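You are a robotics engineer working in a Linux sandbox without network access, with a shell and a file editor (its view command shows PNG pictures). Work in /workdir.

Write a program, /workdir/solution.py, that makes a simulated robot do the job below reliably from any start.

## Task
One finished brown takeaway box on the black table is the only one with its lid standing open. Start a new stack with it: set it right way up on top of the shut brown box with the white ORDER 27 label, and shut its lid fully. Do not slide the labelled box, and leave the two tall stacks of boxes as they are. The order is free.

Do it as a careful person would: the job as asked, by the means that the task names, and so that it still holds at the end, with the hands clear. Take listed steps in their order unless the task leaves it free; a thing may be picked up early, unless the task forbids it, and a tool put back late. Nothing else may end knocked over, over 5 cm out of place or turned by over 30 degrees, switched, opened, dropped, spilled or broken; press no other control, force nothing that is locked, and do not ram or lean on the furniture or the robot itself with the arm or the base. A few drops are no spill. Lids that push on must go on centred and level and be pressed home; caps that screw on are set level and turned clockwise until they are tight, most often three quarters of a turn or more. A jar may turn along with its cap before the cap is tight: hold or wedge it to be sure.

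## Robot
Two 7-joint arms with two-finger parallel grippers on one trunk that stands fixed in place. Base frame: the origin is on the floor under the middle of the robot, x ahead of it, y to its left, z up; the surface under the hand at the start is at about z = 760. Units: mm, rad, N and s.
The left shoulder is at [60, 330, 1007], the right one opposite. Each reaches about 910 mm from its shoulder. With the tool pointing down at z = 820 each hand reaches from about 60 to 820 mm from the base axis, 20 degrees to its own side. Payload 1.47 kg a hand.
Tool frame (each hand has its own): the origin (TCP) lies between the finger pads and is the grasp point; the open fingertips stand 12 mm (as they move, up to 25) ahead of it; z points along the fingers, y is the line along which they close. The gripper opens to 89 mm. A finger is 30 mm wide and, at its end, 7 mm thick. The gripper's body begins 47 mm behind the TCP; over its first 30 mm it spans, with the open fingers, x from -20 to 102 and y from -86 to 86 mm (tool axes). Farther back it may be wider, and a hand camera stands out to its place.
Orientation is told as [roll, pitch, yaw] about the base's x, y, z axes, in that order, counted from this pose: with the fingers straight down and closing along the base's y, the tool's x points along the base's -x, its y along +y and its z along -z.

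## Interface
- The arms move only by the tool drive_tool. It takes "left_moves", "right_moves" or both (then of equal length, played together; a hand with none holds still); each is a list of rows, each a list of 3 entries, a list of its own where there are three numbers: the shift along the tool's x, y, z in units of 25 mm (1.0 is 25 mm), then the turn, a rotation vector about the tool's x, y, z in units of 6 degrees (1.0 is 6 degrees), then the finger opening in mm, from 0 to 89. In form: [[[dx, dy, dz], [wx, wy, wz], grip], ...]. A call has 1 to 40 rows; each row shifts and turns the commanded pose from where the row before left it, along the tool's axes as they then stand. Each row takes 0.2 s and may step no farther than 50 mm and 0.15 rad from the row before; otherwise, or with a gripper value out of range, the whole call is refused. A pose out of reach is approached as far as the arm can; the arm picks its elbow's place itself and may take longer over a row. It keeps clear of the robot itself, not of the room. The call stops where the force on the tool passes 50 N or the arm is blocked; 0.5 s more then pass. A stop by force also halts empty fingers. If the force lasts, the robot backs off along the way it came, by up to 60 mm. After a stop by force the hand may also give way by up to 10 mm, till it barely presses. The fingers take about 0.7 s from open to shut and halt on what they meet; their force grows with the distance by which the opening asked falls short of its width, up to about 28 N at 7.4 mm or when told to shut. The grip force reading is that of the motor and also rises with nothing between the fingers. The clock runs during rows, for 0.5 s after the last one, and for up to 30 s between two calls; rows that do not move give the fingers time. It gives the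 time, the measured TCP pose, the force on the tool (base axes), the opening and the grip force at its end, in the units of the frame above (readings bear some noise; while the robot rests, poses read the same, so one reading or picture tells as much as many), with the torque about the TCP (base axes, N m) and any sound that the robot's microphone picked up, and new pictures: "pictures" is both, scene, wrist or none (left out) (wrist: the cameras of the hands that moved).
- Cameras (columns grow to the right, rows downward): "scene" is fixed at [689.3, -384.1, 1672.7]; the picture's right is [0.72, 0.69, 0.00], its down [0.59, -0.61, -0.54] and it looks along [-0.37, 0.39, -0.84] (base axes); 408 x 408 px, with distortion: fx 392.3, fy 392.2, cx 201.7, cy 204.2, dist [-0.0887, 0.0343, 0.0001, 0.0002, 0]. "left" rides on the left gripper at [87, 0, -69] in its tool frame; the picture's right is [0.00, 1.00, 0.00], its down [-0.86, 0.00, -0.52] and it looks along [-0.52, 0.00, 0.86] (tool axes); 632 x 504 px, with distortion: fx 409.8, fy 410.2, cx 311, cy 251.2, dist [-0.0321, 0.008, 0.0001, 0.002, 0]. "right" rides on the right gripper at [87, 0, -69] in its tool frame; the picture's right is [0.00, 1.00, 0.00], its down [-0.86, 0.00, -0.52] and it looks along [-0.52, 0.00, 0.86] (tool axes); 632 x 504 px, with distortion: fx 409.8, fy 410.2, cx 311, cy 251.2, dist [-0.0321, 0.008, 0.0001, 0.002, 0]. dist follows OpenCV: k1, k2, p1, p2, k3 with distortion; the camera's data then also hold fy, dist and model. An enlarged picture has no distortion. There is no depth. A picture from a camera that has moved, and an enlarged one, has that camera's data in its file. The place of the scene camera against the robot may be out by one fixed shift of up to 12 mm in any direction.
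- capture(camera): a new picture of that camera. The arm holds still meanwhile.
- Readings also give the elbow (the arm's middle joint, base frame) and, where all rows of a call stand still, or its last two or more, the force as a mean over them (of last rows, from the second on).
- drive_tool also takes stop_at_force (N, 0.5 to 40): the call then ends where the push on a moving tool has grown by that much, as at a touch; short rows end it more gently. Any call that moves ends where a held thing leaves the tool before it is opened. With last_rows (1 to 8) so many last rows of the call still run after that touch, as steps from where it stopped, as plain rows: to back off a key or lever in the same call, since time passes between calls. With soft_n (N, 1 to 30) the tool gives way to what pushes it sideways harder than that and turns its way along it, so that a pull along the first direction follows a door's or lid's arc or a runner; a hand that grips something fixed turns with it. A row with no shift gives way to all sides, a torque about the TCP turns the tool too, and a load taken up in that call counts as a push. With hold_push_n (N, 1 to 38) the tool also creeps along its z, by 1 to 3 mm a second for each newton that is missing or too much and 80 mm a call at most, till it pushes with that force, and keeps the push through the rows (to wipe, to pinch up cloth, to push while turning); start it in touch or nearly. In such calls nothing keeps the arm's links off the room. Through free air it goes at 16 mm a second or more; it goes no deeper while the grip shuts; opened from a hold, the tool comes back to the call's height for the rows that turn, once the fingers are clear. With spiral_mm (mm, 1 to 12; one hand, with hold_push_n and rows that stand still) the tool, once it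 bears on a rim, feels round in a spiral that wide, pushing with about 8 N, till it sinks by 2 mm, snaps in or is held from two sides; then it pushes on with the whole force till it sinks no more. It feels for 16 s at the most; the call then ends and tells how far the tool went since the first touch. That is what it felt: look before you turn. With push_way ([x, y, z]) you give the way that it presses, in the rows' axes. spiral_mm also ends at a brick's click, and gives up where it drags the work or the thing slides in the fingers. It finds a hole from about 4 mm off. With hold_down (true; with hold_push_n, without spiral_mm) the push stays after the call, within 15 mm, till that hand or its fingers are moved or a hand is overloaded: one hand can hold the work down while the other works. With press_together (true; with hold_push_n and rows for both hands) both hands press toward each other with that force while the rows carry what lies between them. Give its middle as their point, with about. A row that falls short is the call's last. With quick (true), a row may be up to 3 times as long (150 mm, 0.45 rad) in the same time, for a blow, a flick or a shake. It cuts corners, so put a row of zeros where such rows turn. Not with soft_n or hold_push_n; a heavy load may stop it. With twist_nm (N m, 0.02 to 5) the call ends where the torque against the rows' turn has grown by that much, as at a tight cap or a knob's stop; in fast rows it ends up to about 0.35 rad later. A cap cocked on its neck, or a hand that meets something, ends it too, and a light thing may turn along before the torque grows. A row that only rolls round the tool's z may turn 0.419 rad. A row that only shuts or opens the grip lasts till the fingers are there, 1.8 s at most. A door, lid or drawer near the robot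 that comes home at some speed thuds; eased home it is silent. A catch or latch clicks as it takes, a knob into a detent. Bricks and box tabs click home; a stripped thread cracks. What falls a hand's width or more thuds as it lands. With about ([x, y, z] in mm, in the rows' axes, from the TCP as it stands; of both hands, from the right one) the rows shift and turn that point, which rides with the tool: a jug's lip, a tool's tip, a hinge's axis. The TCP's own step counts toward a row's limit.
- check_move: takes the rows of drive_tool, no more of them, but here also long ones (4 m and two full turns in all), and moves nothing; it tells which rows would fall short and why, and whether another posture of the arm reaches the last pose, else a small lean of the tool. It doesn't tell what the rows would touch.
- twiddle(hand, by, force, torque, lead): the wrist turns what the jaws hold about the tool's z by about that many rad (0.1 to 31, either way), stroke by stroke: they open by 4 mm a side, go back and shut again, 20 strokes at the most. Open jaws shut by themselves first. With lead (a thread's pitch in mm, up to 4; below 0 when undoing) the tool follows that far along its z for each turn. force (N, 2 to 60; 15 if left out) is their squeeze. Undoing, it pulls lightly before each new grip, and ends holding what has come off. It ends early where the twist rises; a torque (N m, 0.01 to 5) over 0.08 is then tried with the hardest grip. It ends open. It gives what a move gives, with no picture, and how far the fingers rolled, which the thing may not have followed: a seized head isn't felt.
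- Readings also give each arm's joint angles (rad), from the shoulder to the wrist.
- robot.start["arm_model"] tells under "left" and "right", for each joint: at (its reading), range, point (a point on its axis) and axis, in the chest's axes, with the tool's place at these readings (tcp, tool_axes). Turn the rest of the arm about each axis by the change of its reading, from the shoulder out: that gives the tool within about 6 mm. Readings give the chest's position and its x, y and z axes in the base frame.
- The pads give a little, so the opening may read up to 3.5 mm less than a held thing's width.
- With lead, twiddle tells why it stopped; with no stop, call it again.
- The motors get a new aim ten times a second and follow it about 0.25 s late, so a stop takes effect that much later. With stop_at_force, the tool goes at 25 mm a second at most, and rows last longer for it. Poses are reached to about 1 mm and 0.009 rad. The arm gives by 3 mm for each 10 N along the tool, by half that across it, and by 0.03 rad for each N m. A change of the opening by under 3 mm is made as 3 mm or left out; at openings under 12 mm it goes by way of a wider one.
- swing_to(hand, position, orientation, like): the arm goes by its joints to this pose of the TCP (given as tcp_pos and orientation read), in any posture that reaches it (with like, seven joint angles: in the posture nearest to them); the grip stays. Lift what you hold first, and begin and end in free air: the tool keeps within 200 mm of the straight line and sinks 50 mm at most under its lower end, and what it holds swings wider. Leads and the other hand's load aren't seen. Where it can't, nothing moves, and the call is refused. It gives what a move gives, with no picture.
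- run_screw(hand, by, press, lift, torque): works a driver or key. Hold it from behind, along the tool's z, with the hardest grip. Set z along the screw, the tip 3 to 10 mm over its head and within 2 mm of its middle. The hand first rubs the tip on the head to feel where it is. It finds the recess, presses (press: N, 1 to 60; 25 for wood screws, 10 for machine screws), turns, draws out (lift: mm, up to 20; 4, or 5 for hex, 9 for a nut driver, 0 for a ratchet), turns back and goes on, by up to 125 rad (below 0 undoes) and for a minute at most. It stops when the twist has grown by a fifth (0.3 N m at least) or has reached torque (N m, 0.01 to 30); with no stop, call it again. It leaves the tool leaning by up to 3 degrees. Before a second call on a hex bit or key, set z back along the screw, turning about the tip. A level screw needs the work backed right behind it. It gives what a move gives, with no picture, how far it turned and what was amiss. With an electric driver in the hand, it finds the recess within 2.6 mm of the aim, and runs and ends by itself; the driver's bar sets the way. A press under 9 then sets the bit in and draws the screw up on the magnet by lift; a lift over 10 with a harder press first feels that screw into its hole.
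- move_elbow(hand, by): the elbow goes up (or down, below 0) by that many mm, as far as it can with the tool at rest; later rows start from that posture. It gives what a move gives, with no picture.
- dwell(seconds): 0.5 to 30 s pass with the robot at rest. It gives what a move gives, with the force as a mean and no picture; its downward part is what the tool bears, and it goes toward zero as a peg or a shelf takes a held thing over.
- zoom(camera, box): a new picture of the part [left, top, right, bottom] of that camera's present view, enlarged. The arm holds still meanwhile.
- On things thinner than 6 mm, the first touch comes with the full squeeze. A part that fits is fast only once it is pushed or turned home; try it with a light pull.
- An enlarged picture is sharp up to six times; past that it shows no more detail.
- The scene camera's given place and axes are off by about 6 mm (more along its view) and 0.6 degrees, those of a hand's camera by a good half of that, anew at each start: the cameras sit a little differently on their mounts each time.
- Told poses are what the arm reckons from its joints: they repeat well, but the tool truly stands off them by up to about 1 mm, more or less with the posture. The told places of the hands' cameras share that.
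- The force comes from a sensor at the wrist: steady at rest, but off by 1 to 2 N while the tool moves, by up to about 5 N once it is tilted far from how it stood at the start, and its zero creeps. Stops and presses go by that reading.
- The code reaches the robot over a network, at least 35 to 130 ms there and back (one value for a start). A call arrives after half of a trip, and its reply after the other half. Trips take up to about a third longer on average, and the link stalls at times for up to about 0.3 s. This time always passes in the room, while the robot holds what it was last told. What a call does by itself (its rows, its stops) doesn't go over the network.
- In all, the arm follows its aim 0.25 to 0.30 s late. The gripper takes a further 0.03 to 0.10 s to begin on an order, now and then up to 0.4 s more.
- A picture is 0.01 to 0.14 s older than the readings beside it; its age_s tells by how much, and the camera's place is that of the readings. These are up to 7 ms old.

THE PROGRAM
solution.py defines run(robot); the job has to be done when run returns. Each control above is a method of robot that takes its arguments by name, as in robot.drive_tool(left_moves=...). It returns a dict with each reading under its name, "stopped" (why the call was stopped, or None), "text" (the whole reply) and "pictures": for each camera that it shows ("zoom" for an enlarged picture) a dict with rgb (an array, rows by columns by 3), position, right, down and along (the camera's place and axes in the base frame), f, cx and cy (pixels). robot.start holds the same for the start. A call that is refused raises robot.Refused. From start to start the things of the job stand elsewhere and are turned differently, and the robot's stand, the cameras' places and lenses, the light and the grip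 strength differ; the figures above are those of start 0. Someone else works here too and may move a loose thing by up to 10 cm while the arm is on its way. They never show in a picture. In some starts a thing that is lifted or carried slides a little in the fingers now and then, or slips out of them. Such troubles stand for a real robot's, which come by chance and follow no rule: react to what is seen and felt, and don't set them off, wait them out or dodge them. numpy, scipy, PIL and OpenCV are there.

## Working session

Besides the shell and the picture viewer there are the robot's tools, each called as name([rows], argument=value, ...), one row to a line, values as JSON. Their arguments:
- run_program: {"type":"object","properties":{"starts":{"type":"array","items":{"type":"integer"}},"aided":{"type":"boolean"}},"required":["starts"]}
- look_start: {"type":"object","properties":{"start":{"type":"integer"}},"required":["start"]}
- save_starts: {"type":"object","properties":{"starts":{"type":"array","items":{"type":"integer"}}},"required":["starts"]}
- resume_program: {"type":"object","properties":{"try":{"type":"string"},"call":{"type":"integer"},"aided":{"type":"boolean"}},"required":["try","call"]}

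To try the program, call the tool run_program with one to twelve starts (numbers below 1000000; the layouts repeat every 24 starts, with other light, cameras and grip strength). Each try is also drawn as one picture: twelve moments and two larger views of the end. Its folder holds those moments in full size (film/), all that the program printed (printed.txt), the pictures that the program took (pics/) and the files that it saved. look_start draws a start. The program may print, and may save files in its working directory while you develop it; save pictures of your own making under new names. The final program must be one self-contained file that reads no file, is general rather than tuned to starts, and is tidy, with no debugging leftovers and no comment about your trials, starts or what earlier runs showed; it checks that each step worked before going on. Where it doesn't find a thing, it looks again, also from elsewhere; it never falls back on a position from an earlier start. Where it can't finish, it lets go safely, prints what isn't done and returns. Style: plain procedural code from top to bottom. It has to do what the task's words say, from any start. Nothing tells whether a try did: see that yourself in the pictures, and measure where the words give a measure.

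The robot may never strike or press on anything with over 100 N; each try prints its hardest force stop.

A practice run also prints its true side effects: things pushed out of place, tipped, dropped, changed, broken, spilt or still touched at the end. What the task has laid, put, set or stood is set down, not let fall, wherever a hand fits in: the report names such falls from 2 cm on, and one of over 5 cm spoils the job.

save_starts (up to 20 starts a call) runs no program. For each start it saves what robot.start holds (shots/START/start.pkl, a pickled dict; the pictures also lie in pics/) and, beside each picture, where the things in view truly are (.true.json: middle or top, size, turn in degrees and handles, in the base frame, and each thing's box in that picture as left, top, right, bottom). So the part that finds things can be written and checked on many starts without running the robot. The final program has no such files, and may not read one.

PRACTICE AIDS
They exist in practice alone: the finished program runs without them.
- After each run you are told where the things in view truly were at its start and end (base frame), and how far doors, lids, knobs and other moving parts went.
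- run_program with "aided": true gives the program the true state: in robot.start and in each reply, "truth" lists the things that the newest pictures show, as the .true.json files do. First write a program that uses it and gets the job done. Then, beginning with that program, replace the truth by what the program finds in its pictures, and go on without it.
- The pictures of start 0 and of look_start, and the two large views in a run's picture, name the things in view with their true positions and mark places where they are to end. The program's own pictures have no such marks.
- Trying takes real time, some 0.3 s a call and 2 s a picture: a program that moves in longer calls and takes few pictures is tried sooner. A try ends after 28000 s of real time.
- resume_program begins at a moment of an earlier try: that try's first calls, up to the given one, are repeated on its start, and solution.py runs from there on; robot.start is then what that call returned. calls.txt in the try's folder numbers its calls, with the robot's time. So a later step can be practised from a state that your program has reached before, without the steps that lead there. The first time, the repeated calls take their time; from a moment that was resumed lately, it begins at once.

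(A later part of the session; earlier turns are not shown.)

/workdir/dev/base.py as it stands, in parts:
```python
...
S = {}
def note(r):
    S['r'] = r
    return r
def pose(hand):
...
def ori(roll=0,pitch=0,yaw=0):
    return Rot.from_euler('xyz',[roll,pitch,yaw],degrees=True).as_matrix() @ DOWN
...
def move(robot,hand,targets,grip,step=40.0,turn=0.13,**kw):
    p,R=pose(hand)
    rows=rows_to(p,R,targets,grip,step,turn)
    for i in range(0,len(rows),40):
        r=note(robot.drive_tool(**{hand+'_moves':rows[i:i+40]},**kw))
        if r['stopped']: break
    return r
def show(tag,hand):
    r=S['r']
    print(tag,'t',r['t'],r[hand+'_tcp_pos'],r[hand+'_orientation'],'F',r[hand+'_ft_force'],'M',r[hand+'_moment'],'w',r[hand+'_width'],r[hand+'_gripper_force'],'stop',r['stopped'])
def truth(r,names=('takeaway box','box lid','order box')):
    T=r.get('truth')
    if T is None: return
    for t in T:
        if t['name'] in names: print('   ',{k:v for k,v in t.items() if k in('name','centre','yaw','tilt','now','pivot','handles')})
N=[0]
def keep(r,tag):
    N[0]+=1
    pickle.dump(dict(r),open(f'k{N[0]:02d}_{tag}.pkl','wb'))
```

run_program(starts=[0], aided=true)

```text
start 0: the program ran to its end; ended at 16 s after 7 calls; force stops 0; side effects: none; picture: runs/004_start0/film.png
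truly, at the start (base frame, mm): takeaway box middle [470.0, -131.0, 789.0], turned 90.0 degrees; box lid middle [470.0, 50.0, 874.0], turned to 98.0 degrees (shut 0.0, open 98.0)
truly, at the end (base frame, mm): takeaway box middle [470.0, -131.0, 789.0], turned 90.0 degrees; order box middle [450.0, 230.0, 789.0], turned -90.0 degrees; box lid middle [470.0, 50.0, 874.0], turned to 98.0 degrees (shut 0.0, open 98.0); box lid middle [450.0, 234.0, 808.0], turned to -0.0 degrees (shut 0.0, open 98.0); cardboard scrap middle [381.0, -410.0, 761.0], turned -90.0 degrees; cardboard disc middle [440.0, -396.0, 761.0], turned -90.0 degrees; cardboard disc middle [456.0, -386.0, 761.0], turned -90.0 degrees; cardboard scrap middle [472.0, -382.0, 761.0], turned -90.0 degrees; cardboard disc middle [468.0, -400.0, 761.0], turned -90.0 degrees; kitchen roll pack middle [799.0, 242.0, 860.0], turned -91.0 degrees; kitchen roll pack middle [791.0, 455.0, 860.0], turned -85.0 degrees; sleeve of 6 oz foam cups middle [659.0, -428.0, 975.0], turned -90.0 degrees; kitchen roll pack middle [797.0, 253.0, 1060.0], turned -91.0 degrees; rubber ball middle [525.0, -425.0, 782.0], turned -138.0 degrees; cardboard disc middle [472.0, -451.0, 761.0], turned -90.0 degrees; cardboard scrap middle [494.0, -449.0, 761.0], turned -90.0 degrees
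truly, parts that move: box lid turns from 0 (shut) to 98 (open) degrees: 98 at the start, 98 to 98 on the way, 98 at the end; box lid turns from 0 (shut) to 98 (open) degrees: 98 at the start, 98 to 98 on the way, 98 at the end; box lid turns from 0 (shut) to 98 (open) degrees: -0 at the start, -0 to -0 on the way, -0 at the end; tray right corner tab turns from 90 (shut) to 0 (open) degrees: -0.1 at the start, -0.1 to -0.1 on the way, -0.1 at the end; tray right corner tab turns from 90 (shut) to 0 (open) degrees: -0 at the start, -0 to -0 on the way, -0 at the end; tray right corner tab turns from 90 (shut) to 0 (open) degrees: -0 at the start, -0 to -0 on the way, -0 at the end; tray right corner tab turns from 90 (shut) to 0 (open) degrees: 0.3 at the start, 0.3 to 0.3 on the way, 0.3 at the end; tray right corner tab turns from 90 (shut) to 0 (open) degrees: 0.3 at the start, 0.3 to 0.3 on the way, 0.3 at the end
[0.588, -0.719, -0.284, 1.922, -0.197, 1.913, -2.836]
left_elbow: [-60.8, 428.1, 1261.1]
right_tcp_pos: [300.3, -98.9, 899.9]
right_orientation: [0.0, -0.534, -0.004]
right_ft_force: [0.0, -0.1, 0.2]
right_moment: [0.04, 0.0, -0.01]
right_width: 88.9
right_gripper_force: 0.0
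right_joint angles: [1.892, -0.855, -0.836, 2.808, -1.258, 1.192, -1.279]
right_elbow: [159.1, -505.8, 1226.0]
right joints allow a turn about the tool's z of: [4.538, -1.745]
chest position: [-0.0, 0.2, 1007.1]
chest axes: [[1.0, 0.0, 0.0], [0.0, 1.0, 0.0], [0.0, 0.0, 1.0]]
stops so far: 1
v t 13.2 [330.1, 230.3, 900.7] [0.003, -0.522, 0.002] F [0.1, 0.1, 0.3] M [0.01, 0.03, -0.02] w 88.9 0.2 stop None
t: 13.2
left_tcp_pos: [330.1, 230.3, 900.7]
left_orientation: [0.003, -0.522, 0.002]
left_ft_force: [0.1, 0.1, 0.3]
left_moment: [0.01, 0.03, -0.02]
left_width: 88.9
left_gripper_force: 0.2
left_joint angles: [0.471, -1.005, -0.033, 3.147, -0.473, 0.572, -2.346]
left_elbow: [-134.0, 431.2, 1208.2]
right_tcp_pos: [301.2, -250.3, 1100.4]
right_orientation: [0.0, 0.005, -0.002]
right_ft_force: [0.0, 0.0, 0.0]
right_moment: [0.0, 0.0, 0.0]
right_width: 88.9
right_gripper_force: 0.0
right_joint angles: [1.716, -1.178, -0.611, 2.211, -0.604, 1.962, -1.943]
right_elbow: [125.9, -577.2, 1159.0]
left joints allow a turn about the tool's z of: [1.222, -5.585]
chest position: [-0.0, 0.2, 1007.1]
chest axes: [[1.0, 0.0, 0.0], [0.0, 1.0, 0.0], [0.0, 0.0, 1.0]]
stops so far: 1
v t 15.4 [402.3, 315.6, 925.1] [0.038, -0.44, -0.82] F [-0.3, 0.1, 0.0] M [0.02, 0.0, 0.0] w 88.9 0.1 stop None
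t: 15.4
left_tcp_pos: [402.3, 315.6, 925.1]
left_orientation: [0.038, -0.44, -0.82]
left_ft_force: [-0.3, 0.1, 0.0]
left_moment: [0.02, 0.0, 0.0]
left_width: 88.9
left_gripper_force: 0.1
left_joint angles: [1.401, -2.023, -1.07, 2.7, -1.401, 1.754, -3.063]
left_elbow: [58.9, 607.8, 902.0]
left hand out of reach, approached as far as the arm can: row 7 (row 7: joint 2, 7 at its end (1 is at the shoulder); short by 7.0 mm and 0.052 rad)
right_tcp_pos: [301.3, -250.5, 1100.3]
right_orientation: [0.002, 0.005, -0.002]
right_ft_force: [0.1, -0.1, 0.0]
right_moment: [0.02, 0.01, -0.01]
right_width: 88.9
right_gripper_force: 0.0
right_joint angles: [1.716, -1.18, -0.609, 2.211, -0.604, 1.962, -1.941]
right_elbow: [126.1, -578.2, 1158.0]
left joints allow a turn about the tool's z of: [0.0, -6.283]
chest position: [0.1, 0.2, 1007.1]
chest axes: [[1.0, -0.0002, -0.0001], [0.0002, 1.0, 0.0], [0.0001, 0.0, 1.0]]
stops so far: 1
```

```bash
cd /workdir/runs/004_start0; ls . pics film; cat calls.txt; grep -E "^(v|a) |reach|stop|\[\{" printed.txt | cut -c1-400; python3 -c "
import cv2,glob
fs=sorted(glob.glob('pics/*.png'))
fs=[f for f in fs if '000_' not in f]
ims=[cv2.imread(f) for f in fs]
import numpy as np
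while len(ims)<6: ims.append(ims[0]*0)
cv2.imwrite('/workdir/dev/v.png',np.vstack([np.hstack(ims[:3]),np.hstack(ims[3:6])]))"
```

```text
.:
calls.txt
film
film.png
k01_right.pkl
k02_right.pkl
k03_right.pkl
k04_left.pkl
k05_left.pkl
pics
printed.txt
solution.py

film:
00_0s.png
01_0s.png
02_6s.png
03_6s.png
04_6s.png
05_6s.png
06_13s.png
07_13s.png
08_13s.png
09_13s.png
10_16s.png
11_16s.png

pics:
000_left.json
000_left.png
000_right.json
000_right.png
000_scene.json
000_scene.png
002_right.json
002_right.png
003_right.json
003_right.png
005_right.json
005_right.png
007_left.json
007_left.png
009_left.json
009_left.png
1 2.0 s drive_tool
2 3.7 s drive_tool
3 6.3 s drive_tool
4 8.8 s drive_tool
5 10.9 s drive_tool
6 13.2 s drive_tool
7 15.4 s drive_tool
[{'name': 'takeaway box', 'centre': [470.0, -131.0, 789.0], 'size': [234.0, 219.0, 58.0], 'yaw': 90.0, 'tilt': 0, 'foot_top_z': [760.0, 818.0]}, {'name': 'box lid', 'centre': [470.0, 50.0, 874.0], 'handles': [[470.0, 32.0, 1002.0]], 'moves': 'turns', 'axis': [-1.0, 0.0, 0.0], 'pivot': [470.0, -14.0, 761.0], 'now': 98.0, 'shut_open': [0.0, 98.0]}]
a t 2.0 [299.4, 331.0, 1199.6] [-0.004, 0.0, 0.0] F [0.1, -0.4, 0.0] M [0.05, 0.02, 0.01] w 88.9 0.0 stop None
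v t 3.7 [400.5, -150.0, 1079.7] [-0.005, 0.174, -0.004] F [0.3, 0.3, 0.3] M [-0.05, 0.01, 0.01] w 88.9 0.1 stop None
v t 6.3 [424.2, -240.6, 1015.5] [0.038, -0.124, 1.005] F [-0.2, 0.2, 0.0] M [0.0, -0.02, -0.01] w 88.9 0.1 stop stopped in row 10 (right hand): the arm was blocked; the commanded pose is now the measured one
stops so far: 1
stopped in row 10 (right hand): the arm was blocked; the commanded pose is now the measured one
v t 8.8 [300.3, -98.9, 899.9] [0.0, -0.534, -0.004] F [0.0, -0.1, 0.2] M [0.04, 0.0, -0.01] w 88.9 0.0 stop None
stops so far: 1
v t 13.2 [330.1, 230.3, 900.7] [0.003, -0.522, 0.002] F [0.1, 0.1, 0.3] M [0.01, 0.03, -0.02] w 88.9 0.2 stop None
stops so far: 1
v t 15.4 [402.3, 315.6, 925.1] [0.038, -0.44, -0.82] F [-0.3, 0.1, 0.0] M [0.02, 0.0, 0.0] w 88.9 0.1 stop None
left hand out of reach, approached as far as the arm can: row 7 (row 7: joint 2, 7 at its end (1 is at the shoulder); short by 7.0 mm and 0.052 rad)
stops so far: 1
```

View /workdir/dev/v.png

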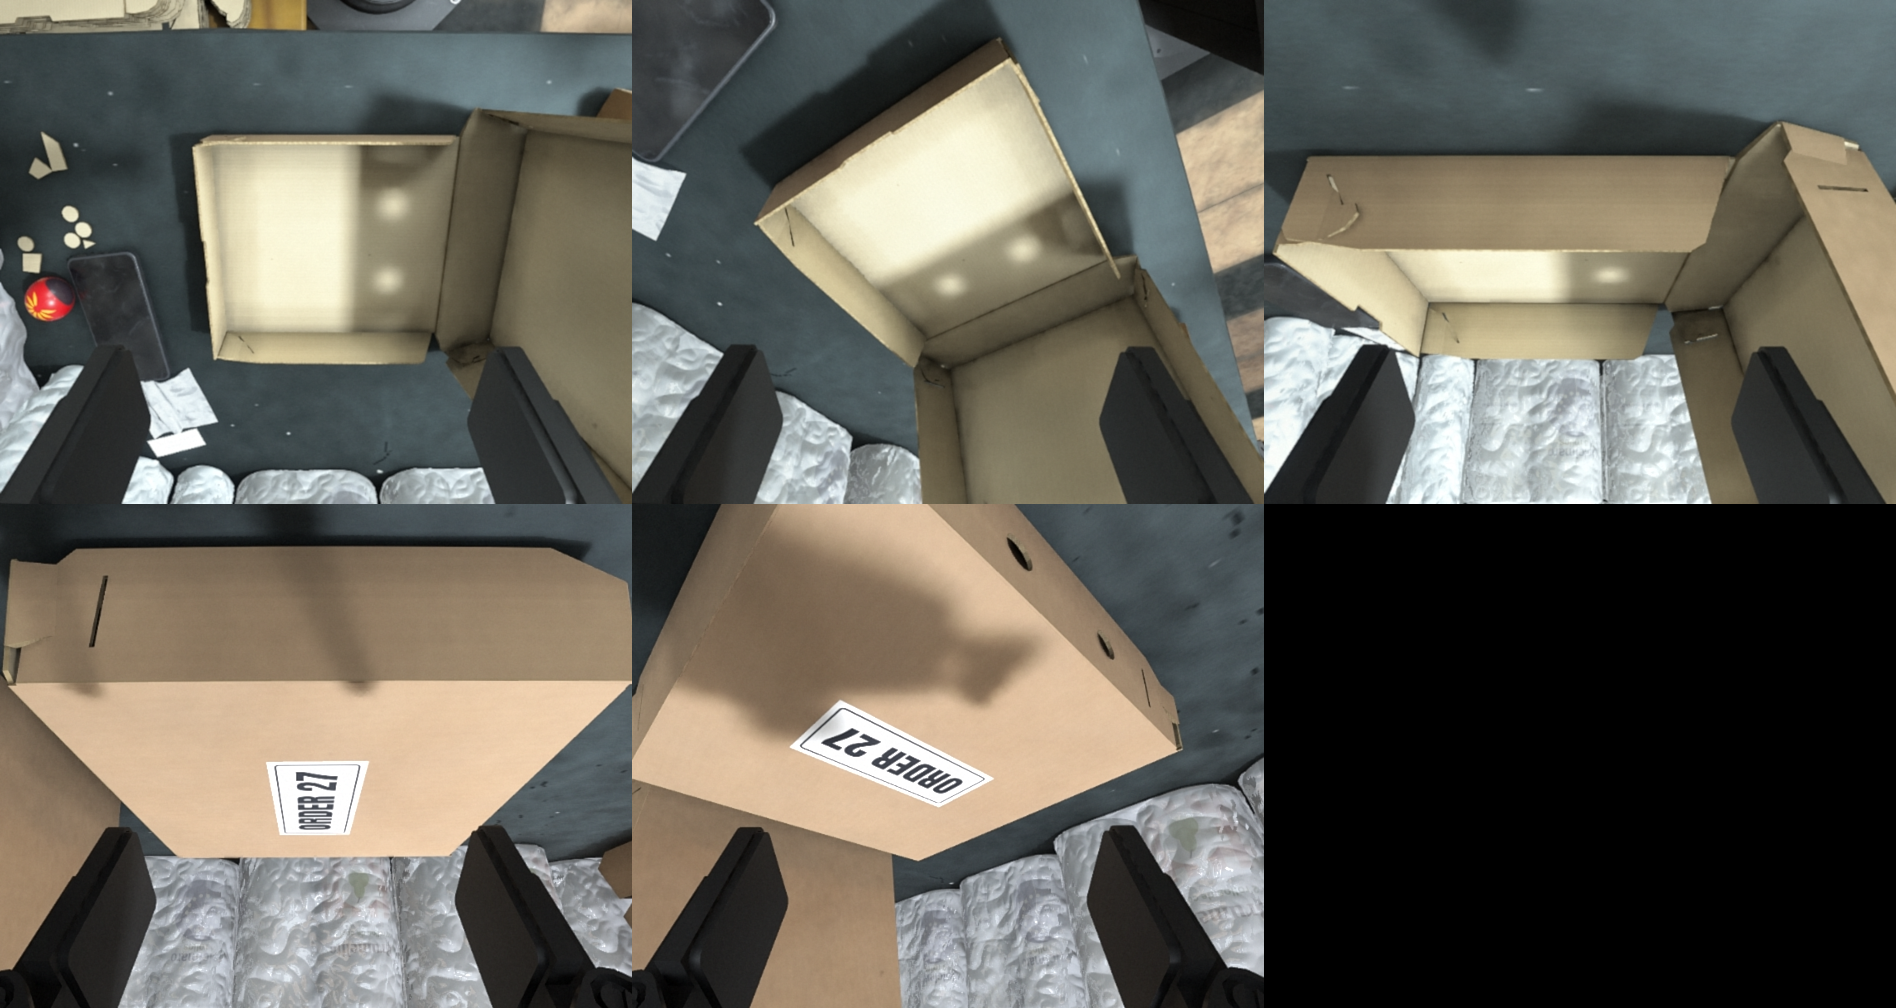

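View /workdir/runs/004_start0/film.png

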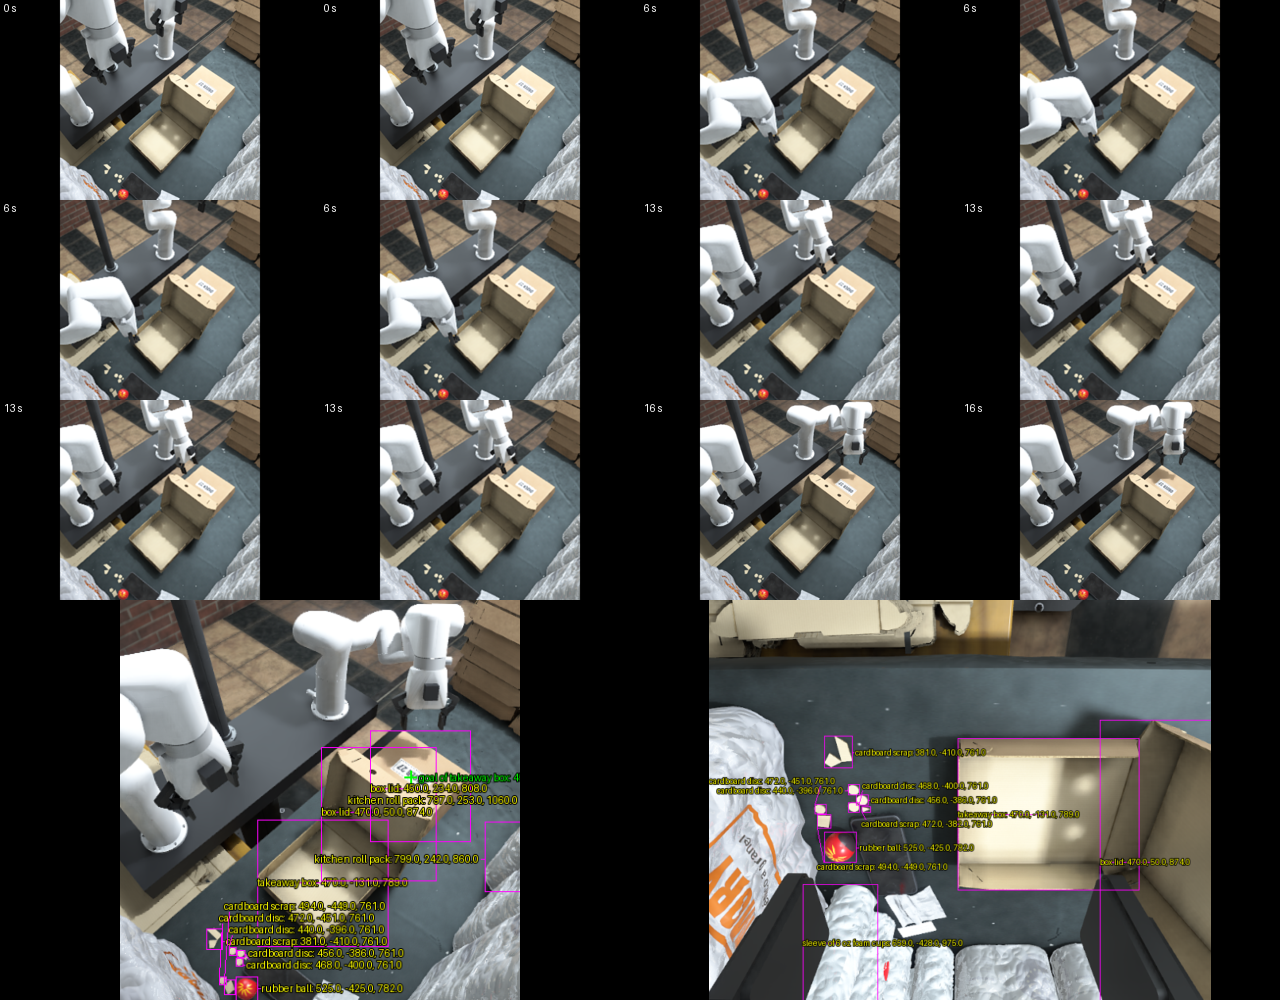

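```bash
cd /workdir/runs/004_start0; sed -n 3,48p printed.txt | grep -v "^left\|^chest" | cut -c1-300; python3 -c "
import cv2
im=cv2.imread('film/03_6s.png');print(im.shape);cv2.imwrite('/workdir/dev/v.png',cv2.resize(im,None,fx=1.6,fy=1.6))"
```

```text
v t 3.7 [400.5, -150.0, 1079.7] [-0.005, 0.174, -0.004] F [0.3, 0.3, 0.3] M [-0.05, 0.01, 0.01] w 88.9 0.1 stop None
t: 3.7
right_tcp_pos: [400.5, -150.0, 1079.7]
right_orientation: [-0.005, 0.174, -0.004]
right_ft_force: [0.3, 0.3, 0.3]
right_moment: [-0.05, 0.01, 0.01]
right_width: 88.9
right_gripper_force: 0.1
right_joint angles: [1.367, -0.276, -0.796, 1.887, -0.101, 1.597, -2.529]
right_elbow: [88.1, -381.0, 1299.0]
right joints allow a turn about the tool's z of: [5.76, -1.571]
v t 6.3 [424.2, -240.6, 1015.5] [0.038, -0.124, 1.005] F [-0.2, 0.2, 0.0] M [0.0, -0.02, -0.01] w 88.9 0.1 stop stopped in row 10 (right hand): the arm was blocked; the commanded pose is now the measured one
t: 6.3
right_tcp_pos: [424.2, -240.6, 1015.5]
right_orientation: [0.038, -0.124, 1.005]
right_ft_force: [-0.2, 0.2, 0.0]
right_moment: [0.0, -0.02, -0.01]
right_width: 88.9
right_gripper_force: 0.1
right_joint angles: [1.822, -1.295, -0.97, 2.213, -0.939, 1.721, -3.077]
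right_elbow: [170.0, -584.8, 1115.0]
right joints allow a turn about the tool's z of: [6.283, -0.175]
the right forearm leant on something, up to 33 N
stops so far: 1
stopped in row 10 (right hand): the arm was blocked; the commanded pose is now the measured one
v t 8.8 [300.3, -98.9, 899.9] [0.0, -0.534, -0.004] F [0.0, -0.1, 0.2] M [0.04, 0.0, -0.01] w 88.9 0.0 stop None
(400, 640, 3)
```

View /workdir/dev/v.png

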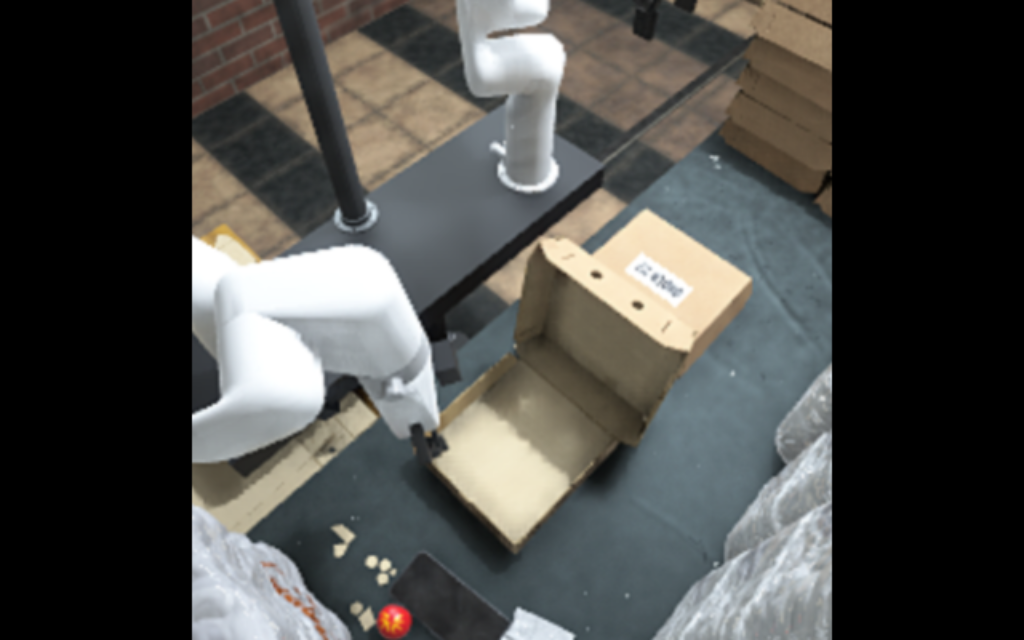

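```bash
cd /workdir; cat > dev/geo.py <<'E'
import numpy as np, cv2, pickle
def KD(p):
    return np.array([[p['f'],0,p['cx']],[0,p.get('fy',p['f']),p['cy']],[0,0,1.]]), np.array(p.get('dist',np.zeros(5)),float)
def axes(p): return np.array([p['right'],p['down'],p['along']],float)
def proj(p,X):
    K,D=KD(p); c=(np.asarray(X,float).reshape(-1,3)-p['position'])@axes(p).T
    return cv2.projectPoints(c,np.zeros(3),np.zeros(3),K,D)[0].reshape(-1,2)
def ray(p,uv):
    K,D=KD(p); n=cv2.undistortPoints(np.asarray(uv,float).reshape(-1,1,2),K,D).reshape(-1,2)
    d=np.c_[n,np.ones(len(n))]@axes(p); return d/np.linalg.norm(d,axis=1)[:,None]
def onz(p,uv,z):
    d=ray(p,uv); return p['position']+d*((z-p['position'][2])/d[:,2])[:,None]
def tri(obs):
    A=np.zeros((3,3));b=np.zeros(3)
    for p,uv in obs:
        d=ray(p,uv)[0];M=np.eye(3)-np.outer(d,d);A+=M;b+=M@p['position']
    X=np.linalg.solve(A,b)
    return X.round(1),[np.round(proj(p,X)[0]-uv,1).tolist() for p,uv in obs]
E
cat > dev/t1.py <<'E'
import sys; sys.path.insert(0,'dev')
from geo import *
P=[list(pickle.load(open(f'runs/004_start0/k0{i}_{h}.pkl','rb'))['pictures'].values())[0] for i,h in zip(range(1,6),['right']*3+['left']*2)]
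s=pickle.load(open('shots/0/start.pkl','rb'))['pictures']
a,b,c,d,e=P; R=s['right'];L=s['left']
print('front near top',tri([(a,(193,146)),(b,(1017-632,58)),(c,(1274-1264,250)),(R,(272,114))]))
print('front far top',tri([(a,(214,359)),(b,(755-632,222)),(c,(1420-1264,354)),(R,(277,275))]))
print('front near bot',onz(c,[(1308-1264,156)],760), onz(b,[(1000-632,39)],760))
print('front far bot in',tri([(a,(227,332)),(b,(793-632,208)),(c,(1428-1264,303))]))
print('hinge near',tri([(a,(458,137)),(c,(1734-1264,157))]))
print('hinge far',tri([(a,(436,334)),(b,(925-632,340)),(c,(1665-1264,304))]))
print('near wall end top',tri([(a,(450,142)),(b,(1118-632,277)),(c,(1690-1264,251))]))
print('far wall end top',tri([(a,(420,363)),(c,(1642-1264,358))]))
print('lid inner far',tri([(a,(492,342)),(b,(953-632,371)),(c,(1725-1264,311))]))
print('lid inner near',tri([(a,(526,130)),(b,(1135-632,299))]))
print('order top corners',onz(L,[(359,116),(559,118),(512,280),(351,280)],827))
print('order top far',tri([(L,(351,280)),(d,(178,857-504))]),tri([(L,(512,280)),(d,(453,856-504)),(e,(918-632,859-504))]))
print('order top near',tri([(L,(359,116)),(d,(13,684-504))]))
print('label',onz(d,[(266,762-504),(369,761-504),(353,835-504),(277,835-504)],827))
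print('lid top',tri([(L,(303,271)),(R,(610,259))]),tri([(L,(304,330)),(R,(582,321))]))
E
python3 dev/t1.py
```

```text
front near top (array([ 361.7, -246.4,  821.4]), [[1.4, -6.7], [0.1, -2.4], [-0.1, -0.2], [-0.1, 5.6]])
front far top (array([ 577. , -248.9,  818.2]), [[1.2, -0.1], [-2.8, -0.0], [-1.0, 0.5], [0.6, -1.0]])
front near bot [[ 364.07029167 -250.28259769  760.        ]] [[ 363.68883272 -244.36158354  760.        ]]
front far bot in (array([ 565.6, -238.7,  778.6]), [[4.6, -3.8], [-5.6, -11.0], [4.6, 8.1]])
hinge near (array([366.3, -11.2, 759.9]), [[0.7, -0.1], [-1.3, -0.1]])
hinge far (array([582.3, -10. , 763.8]), [[0.7, 0.2], [0.3, 0.6], [-1.3, -0.7]])
near wall end top (array([365. , -41.3, 820.2]), [[-3.5, 0.7], [0.6, 0.9], [4.4, -0.3]])
far wall end top (array([580.9, -39.3, 819.1]), [[3.0, 0.2], [-3.1, -0.6]])
lid inner far (array([584.6,  51.1, 771.2]), [[0.7, -2.6], [-1.6, 1.7], [-0.9, -0.2]])
lid inner near (array([357.9,  41.8, 780.4]), [[0.0, -0.1], [-0.1, 0.1]])
order top corners [[337.2686391  115.47707422 827.        ]
 [338.20227029 345.56323906 827.        ]
 [565.23655565 348.35066319 827.        ]
 [565.30608207 117.83843379 827.        ]]
order top far (array([566.6, 118.2, 825.3]), [[0.1, 0.1], [-0.2, -0.1]]) (array([459.7, 290.1, 890. ]), [[-4.2, -43.0], [-34.9, 66.6], [78.2, -8.1]])
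order top near (array([340. , 117.1, 819.6]), [[0.7, 1.0], [-3.4, -2.4]])
label [[390.72694628 210.19016237 827.        ]
 [389.75200568 258.63053843 827.        ]
 [500.89995891 261.50250567 827.        ]
 [500.83567184 207.72306483 827.        ]]
lid top (array([ 432.7,   54.1, 1003.8]), [[0.1, 1.7], [-0.2, -1.7]]) (array([ 502.6,   54.4, 1003.1]), [[0.0, 1.4], [-0.3, -1.5]])
```

```bash
cd /workdir; cat >> dev/base.py <<'E'
def brief(r,hand):
    for l in r['text'].split('\n'):
        k=l.split(':')[0]
        if k in r and not (k==hand+'_joint angles' or k==hand+'_elbow'): continue
        print('    |',l[:250])
E
cat > dev/e2.py <<'E'
def run(robot):
    r=note(robot.start)
    h='left'
    def st(tag,hh=h): show(tag,hh); brief(S['r'],hh); truth(S['r'])
    move(robot,'right',[((300,-330,1150),ori(0,0,20))],89); st('park','right')
    G=ori(0,0,90)
    r=move(robot,h,[((330,-120,1150),G)],50,pictures='both'); st('above'); keep(r,'above')
    r=move(robot,h,[((361.5,-75,900),G)],50,pictures='both'); st('pre'); keep(r,'pre')
    r=move(robot,h,[((361.5,-75,796),G)],50,step=15,stop_at_force=5); st('down')
    r=note(robot.drive_tool(left_moves=[[[0,0,0],[0,0,0],0]]*2,pictures='both')); st('grip'); keep(r,'grip')
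    r=move(robot,h,[((361.5,-75,820),G)],0,step=8); 
    r=note(robot.dwell(seconds=1)); st('lift1')
    r=move(robot,h,[((361.5,-75,890),G)],0,step=15,pictures='both'); st('lift2'); keep(r,'lift')
    r=note(robot.dwell(seconds=1)); st('lift2')
    r=note(robot.capture(camera='right')); keep(r,'side')
    r=move(robot,h,[((341.5,286,890),G)],0,step=20,pictures='both'); st('over'); keep(r,'over')
    r=move(robot,h,[((341.5,286,863),G)],0,step=5,stop_at_force=3,pictures='both'); st('set')
    r=note(robot.drive_tool(left_moves=[[[0,0,0],[0,0,0],40]]*2,pictures='both')); st('open'); keep(r,'open')
    r=move(robot,h,[((341.5,286,960),G),((250,250,1150),G)],40,step=20,pictures='both'); st('clear'); keep(r,'clear')
E
cat dev/base.py dev/e2.py > solution.py
```

```text
(no output)
```

run_program(starts=[0], aided=true)

```text
start 0: the program crashed; ended at 20 s after 10 calls; force stops 0; side effects: near box is still touched; picture: runs/005_start0/film.png
truly, at the start (base frame, mm): takeaway box middle [470.0, -131.0, 789.0], turned 90.0 degrees; box lid middle [470.0, 50.0, 874.0], turned to 98.0 degrees (shut 0.0, open 98.0)
truly, at the end (base frame, mm): takeaway box middle [467.0, -131.0, 883.0], turned 90.0 degrees; box lid middle [467.0, 49.0, 969.0], turned to 98.0 degrees (shut 0.0, open 98.0); box lid middle [450.0, 234.0, 808.0], turned to -0.0 degrees (shut 0.0, open 98.0); cardboard disc middle [456.0, -386.0, 761.0], turned -90.0 degrees; cardboard scrap middle [472.0, -382.0, 761.0], turned -90.0 degrees; cardboard disc middle [440.0, -396.0, 761.0], turned -90.0 degrees; cardboard scrap middle [381.0, -410.0, 761.0], turned -90.0 degrees; cardboard disc middle [468.0, -400.0, 761.0], turned -90.0 degrees; phone middle [562.0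, -362.0, 765.0], turned -83.0 degrees; tray right corner tab middle [225.0, -343.0, 645.0], turned to -0.1 degrees (shut 90.0, open 0.0); tray right corner tab middle [224.0, -342.0, 639.0], turned to -0.0 degrees (shut 90.0, open 0.0); tray right corner tab middle [223.0, -323.0, 619.0], turned to 0.3 degrees (shut 90.0, open 0.0); tray right corner tab middle [227.0, -328.0, 621.0], turned to 0.3 degrees (shut 90.0, open 0.0); tray right corner tab middle [225.0, -341.0, 635.0], turned to -0.0 degrees (shut 90.0, open 0.0); tray right corner tab middle [229.0, -327.0, 617.0], turned to 0.3 degrees (shut 90.0, open 0.0); tray right corner tab middle [224.0, -331.0, 623.0], turned to 0.3 degrees (shut 90.0, open 0.0)
truly, parts that move: box lid turns from 0 (shut) to 98 (open) degrees: 98 at the start, 98 to 98 on the way, 98 at the end; box lid turns from 0 (shut) to 98 (open) degrees: 98 at the start, 98 to 98 on the way, 98 at the end; box lid turns from 0 (shut) to 98 (open) degrees: -0 at the start, -0 to -0 on the way, -0 at the end; tray right corner tab turns from 90 (shut) to 0 (open) degrees: -0.1 at the start, -0.1 to -0.1 on the way, -0.1 at the end; tray right corner tab turns from 90 (shut) to 0 (open) degrees: -0 at the start, -0 to -0 on the way, -0 at the end; tray right corner tab turns from 90 (shut) to 0 (open) degrees: 0.3 at the start, 0.3 to 0.3 on the way, 0.3 at the end; tray right corner tab turns from 90 (shut) to 0 (open) degrees: 0.3 at the start, 0.3 to 0.3 on the way, 0.3 at the end; tray right corner tab turns from 90 (shut) to 0 (open) degrees: 0.3 at the start, 0.3 to 0.3 on the way, 0.3 at the end
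3.0, 761.0], 'now': -0.0}
lift1 t 16.7 [361.7, -75.4, 820.0] [0.0, 0.002, 1.573] F [0.0, 0.0, -0.8] M [-0.03, 0.08, 0.0] w 2.1 24.1 stop None
    | left_joint angles: [0.709, 0.326, 0.232, 2.087, -0.11, 0.738, -0.56]
    | left_elbow: [159.8, 228.2, 1267.9]
    {'name': 'takeaway box', 'centre': [467.0, -131.0, 813.0], 'yaw': 90.0, 'tilt': 0}
    {'name': 'box lid', 'centre': [467.0, 49.0, 898.0], 'handles': [[468.0, 32.0, 1026.0]], 'pivot': [467.0, -15.0, 785.0], 'now': 98.0}
    {'name': 'box lid', 'centre': [450.0, 234.0, 808.0], 'handles': [[450.0, 357.0, 773.0]], 'pivot': [450.0, 113.0, 761.0], 'now': -0.0}
lift2 t 18.4 [361.4, -74.7, 890.3] [-0.005, -0.003, 1.573] F [-0.1, -0.2, -1.0] M [0.01, 0.07, 0.0] w 2.1 24.2 stop None
    | left_joint angles: [0.693, 0.206, 0.253, 2.023, -0.072, 0.92, -0.585]
    | left_elbow: [136.0, 250.2, 1283.0]
    {'name': 'takeaway box', 'centre': [467.0, -131.0, 883.0], 'yaw': 90.0, 'tilt': 0}
    {'name': 'box lid', 'centre': [467.0, 49.0, 969.0], 'handles': [[467.0, 31.0, 1097.0]], 'pivot': [467.0, -14.0, 856.0], 'now': 98.0}
    {'name': 'box lid', 'centre': [450.0, 234.0, 808.0], 'handles': [[450.0, 357.0, 773.0]], 'pivot': [450.0, 113.0, 761.0], 'now': -0.0}
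lift2 t 20.1 [361.0, -75.0, 890.0] [-0.005, -0.003, 1.573] F [0.0, 0.0, -0.8] M [-0.02, 0.09, 0.01] w 2.1 24.4 stop None
    | left_joint angles: [0.693, 0.206, 0.253, 2.025, -0.072, 0.918, -0.585]
    | left_elbow: [136.0, 250.2, 1283.0]
    {'name': 'takeaway box', 'centre': [467.0, -131.0, 883.0], 'yaw': 90.0, 'tilt': 0}
    {'name': 'box lid', 'centre': [467.0, 49.0, 969.0], 'handles': [[467.0, 31.0, 1097.0]], 'pivot': [467.0, -14.0, 855.0], 'now': 98.0}
    {'name': 'box lid', 'centre': [450.0, 234.0, 808.0], 'handles': [[450.0, 357.0, 773.0]], 'pivot': [450.0, 113.0, 761.0], 'now': -0.0}
Traceback (most recent call last):
  File "solution.py", line 64, in run
    r=move(robot,h,[((341.5,286,890),G)],0,step=20,pictures='both'); st('over'); keep(r,'over')
  File "solution.py", line 26, in move
    p,R=pose(hand)
        ~~~~^^^^^^
  File "solution.py", line 10, in pose
    return np.array(r[hand+'_tcp_pos'], float), Rot.from_euler('xyz', r[hand+'_orientation']).as_matrix() @ DOWN
                    ~^^^^^^^^^^^^^^^^^
KeyError: 'left_tcp_pos'
```

```bash
cd /workdir; python3 - <<'E'
s=open('dev/base.py').read()
s=s.replace("    S['r'] = r\n","    if 'left_tcp_pos' in r: S['r'] = r\n")
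s=s.replace("if t['name'] in names:","if t['name'] in names and not (t['name']=='box lid' and t['pivot'][2]<762 and t['now']==0 and len(names)==3):")
open('dev/base.py','w').write(s)
E
cat runs/005_start0/calls.txt
cat > dev/e3.py <<'E'
def run(robot):
    r=note(robot.start)
    h='left'
    def st(tag,hh=h): show(tag,hh); truth(S['r'])
    G=ori(0,0,90)
    r=move(robot,h,[((344,286,890),G)],0,step=20,pictures='both'); st('over'); keep(r,'over')
    r=move(robot,h,[((344,286,860),G)],0,step=5,stop_at_force=3,pictures='both'); st('set')
    r=note(robot.drive_tool(left_moves=[[[0,0,0],[0,0,0],40]]*2,pictures='both')); st('open'); keep(r,'open')
    r=move(robot,h,[((344,286,960),G),((300,250,1150),G)],40,step=20,pictures='both'); st('clear'); keep(r,'clear')
    H=np.array([450,347,828.])
    def tip(th,a=205,b=66):
        t=np.radians(th); return H+np.array([0,-np.cos(t),np.sin(t)])*a+np.array([0,np.sin(t),np.cos(t)])*b
    up=np.array([0,0,25.])
    G=ori(0,0,0)
    p=tip(98)+up+[0,35,0]
    r=move(robot,h,[(p+[0,0,110],G),(p,G)],0,pictures='both'); st('behind'); brief(r,h)
    for th in [98,90,80,70,60,50,40,30,20,10,5,2,0]:
        off=np.array([0,8*np.sin(np.radians(th)),0])
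        r=move(robot,h,[(tip(th)+up+off,G)],0,step=10,stop_at_force=6,pictures='scene'); st(f'th{th}'); 
        if r['stopped']: brief(r,h)
    r=move(robot,h,[(tip(0)+[0,0,150],G)],0,step=20,pictures='both'); st('end'); brief(r,h); keep(r,'end')
E
cat dev/base.py dev/e3.py > solution.py
```

```text
1 1.6 s drive_tool
2 4.9 s drive_tool
3 7.0 s drive_tool
4 11.9 s drive_tool
5 13.6 s drive_tool
6 15.1 s drive_tool
7 16.7 s dwell
8 18.4 s drive_tool
9 20.1 s dwell
10 20.3 s capture
```

resume_program(try="005_start0", call=9, aided=true)

```text
start 0: the program ran to its end; ended at 64 s after 19 calls; force stops 0; side effects: none; picture: runs/006_start0/film.png
truly, at the start (base frame, mm): takeaway box middle [470.0, -131.0, 789.0], turned 90.0 degrees; box lid middle [470.0, 50.0, 874.0], turned to 98.0 degrees (shut 0.0, open 98.0)
truly, at the end (base frame, mm): takeaway box middle [450.0, 230.0, 853.0], turned 90.0 degrees; box lid middle [450.0, 226.0, 872.0], turned to -0.0 degrees (shut 0.0, open 98.0); box lid middle [450.0, 234.0, 808.0], turned to -0.0 degrees (shut 0.0, open 98.0); kitchen roll pack middle [797.0, 253.0, 1060.0], turned -91.0 degrees; purple toilet roll pack middle [831.0, 34.0, 1045.0], turned -89.0 degrees; cardboard scrap middle [381.0, -410.0, 761.0], turned -90.0 degrees; kitchen roll pack middle [799.0, 242.0, 860.0], turned -91.0 degrees; sleeve of 6 oz foam cups middle [659.0, -428.0, 975.0], turned -90.0 degrees; cardboard disc middle [440.0, -396.0, 761.0], turned -90.0 degrees; cardboard disc middle [456.0, -386.0, 761.0], turned -90.0 degrees; cardboard scrap middle [472.0, -382.0, 761.0], turned -90.0 degrees; cardboard disc middle [468.0, -400.0, 761.0], turned -90.0 degrees; purple toilet roll pack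 middle [829.0, 36.0, 855.0], turned -90.0 degrees; rubber ball middle [525.0, -425.0, 782.0], turned -138.0 degrees; cardboard disc middle [472.0, -451.0, 761.0], turned -90.0 degrees
truly, parts that move: box lid turns from 0 (shut) to 98 (open) degrees: 98 at the start, 98 to 98 on the way, 98 at the end; box lid turns from 0 (shut) to 98 (open) degrees: 98 at the start, 98 to 98 on the way, 98 at the end; box lid turns from 0 (shut) to 98 (open) degrees: -0 at the start, -0 to -0 on the way, -0 at the end; tray right corner tab turns from 90 (shut) to 0 (open) degrees: -0.1 at the start, -0.1 to -0.1 on the way, -0.1 at the end; tray right corner tab turns from 90 (shut) to 0 (open) degrees: -0 at the start, -0 to -0 on the way, -0 at the end; tray right corner tab turns from 90 (shut) to 0 (open) degrees: 0.3 at the start, 0.3 to 0.3 on the way, 0.3 at the end; tray right corner tab turns from 90 (shut) to 0 (open) degrees: -0 at the start, -0 to -0 on the way, -0 at the end; tray right corner tab turns from 90 (shut) to 0 (open) degrees: 0.3 at the start, 0.3 to 0.3 on the way, 0.3 at the end
41.7}
th30 t 53.6 [450.1, 206.6, 1012.5] [0.002, 0.003, -0.007] F [0.2, -0.1, 0.2] M [0.01, 0.02, 0.01] w 0.0 22.7 stop None
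    {'name': 'takeaway box', 'centre': [450.0, 230.0, 853.0], 'yaw': 90.0, 'tilt': 0}
    {'name': 'box lid', 'centre': [450.0, 268.0, 928.0], 'handles': [[450.0, 143.0, 963.0]], 'pivot': [450.0, 347.0, 825.0], 'now': 31.3}
th20 t 55.8 [450.1, 179.5, 985.5] [0.002, 0.005, 0.002] F [0.2, 0.0, 0.0] M [-0.01, 0.02, 0.0] w 0.0 23.1 stop None
    {'name': 'takeaway box', 'centre': [450.0, 230.0, 853.0], 'yaw': 90.0, 'tilt': 0}
    {'name': 'box lid', 'centre': [450.0, 226.0, 872.0], 'handles': [[450.0, 102.0, 837.0]], 'pivot': [450.0, 347.0, 825.0], 'now': -0.0}
th10 t 58.0 [450.3, 158.0, 953.1] [-0.003, 0.0, 0.002] F [0.0, 0.1, -0.2] M [-0.02, 0.0, 0.0] w 0.0 22.9 stop None
    {'name': 'takeaway box', 'centre': [450.0, 230.0, 853.0], 'yaw': 90.0, 'tilt': 0}
    {'name': 'box lid', 'centre': [450.0, 226.0, 872.0], 'handles': [[450.0, 102.0, 837.0]], 'pivot': [450.0, 347.0, 825.0], 'now': -0.0}
th5 t 59.5 [449.6, 149.7, 937.2] [0.004, -0.005, 0.002] F [0.0, 0.1, -0.1] M [-0.01, 0.0, 0.0] w 0.0 22.7 stop None
    {'name': 'takeaway box', 'centre': [450.0, 230.0, 853.0], 'yaw': 90.0, 'tilt': 0}
    {'name': 'box lid', 'centre': [450.0, 226.0, 872.0], 'handles': [[450.0, 102.0, 837.0]], 'pivot': [450.0, 347.0, 825.0], 'now': -0.0}
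th2 t 60.8 [450.4, 144.5, 926.2] [-0.003, 0.0, -0.007] F [0.4, 0.0, 0.2] M [0.01, 0.05, 0.0] w 0.0 22.5 stop None
    {'name': 'takeaway box', 'centre': [450.0, 230.0, 853.0], 'yaw': 90.0, 'tilt': 0}
    {'name': 'box lid', 'centre': [450.0, 226.0, 872.0], 'handles': [[450.0, 102.0, 837.0]], 'pivot': [450.0, 347.0, 825.0], 'now': -0.0}
th0 t 61.8 [449.6, 141.7, 919.0] [-0.004, 0.0, 0.004] F [0.2, 0.0, 0.1] M [0.0, 0.03, 0.0] w 0.0 23.1 stop None
    {'name': 'takeaway box', 'centre': [450.0, 230.0, 853.0], 'yaw': 90.0, 'tilt': 0}
    {'name': 'box lid', 'centre': [450.0, 226.0, 872.0], 'handles': [[450.0, 102.0, 837.0]], 'pivot': [450.0, 347.0, 825.0], 'now': -0.0}
end t 63.9 [450.4, 141.1, 1044.5] [0.0, 0.002, 0.002] F [-0.1, -0.1, 0.1] M [0.01, -0.03, 0.0] w 0.0 22.4 stop None
    {'name': 'takeaway box', 'centre': [450.0, 230.0, 853.0], 'yaw': 90.0, 'tilt': 0}
    {'name': 'box lid', 'centre': [450.0, 226.0, 872.0], 'handles': [[450.0, 102.0, 837.0]], 'pivot': [450.0, 347.0, 825.0], 'now': -0.0}
    | left_joint angles: [1.742, -0.401, -1.094, 1.97, -0.36, 1.379, -2.388]
    | left_elbow: [122.1, 413.1, 1286.0]
```

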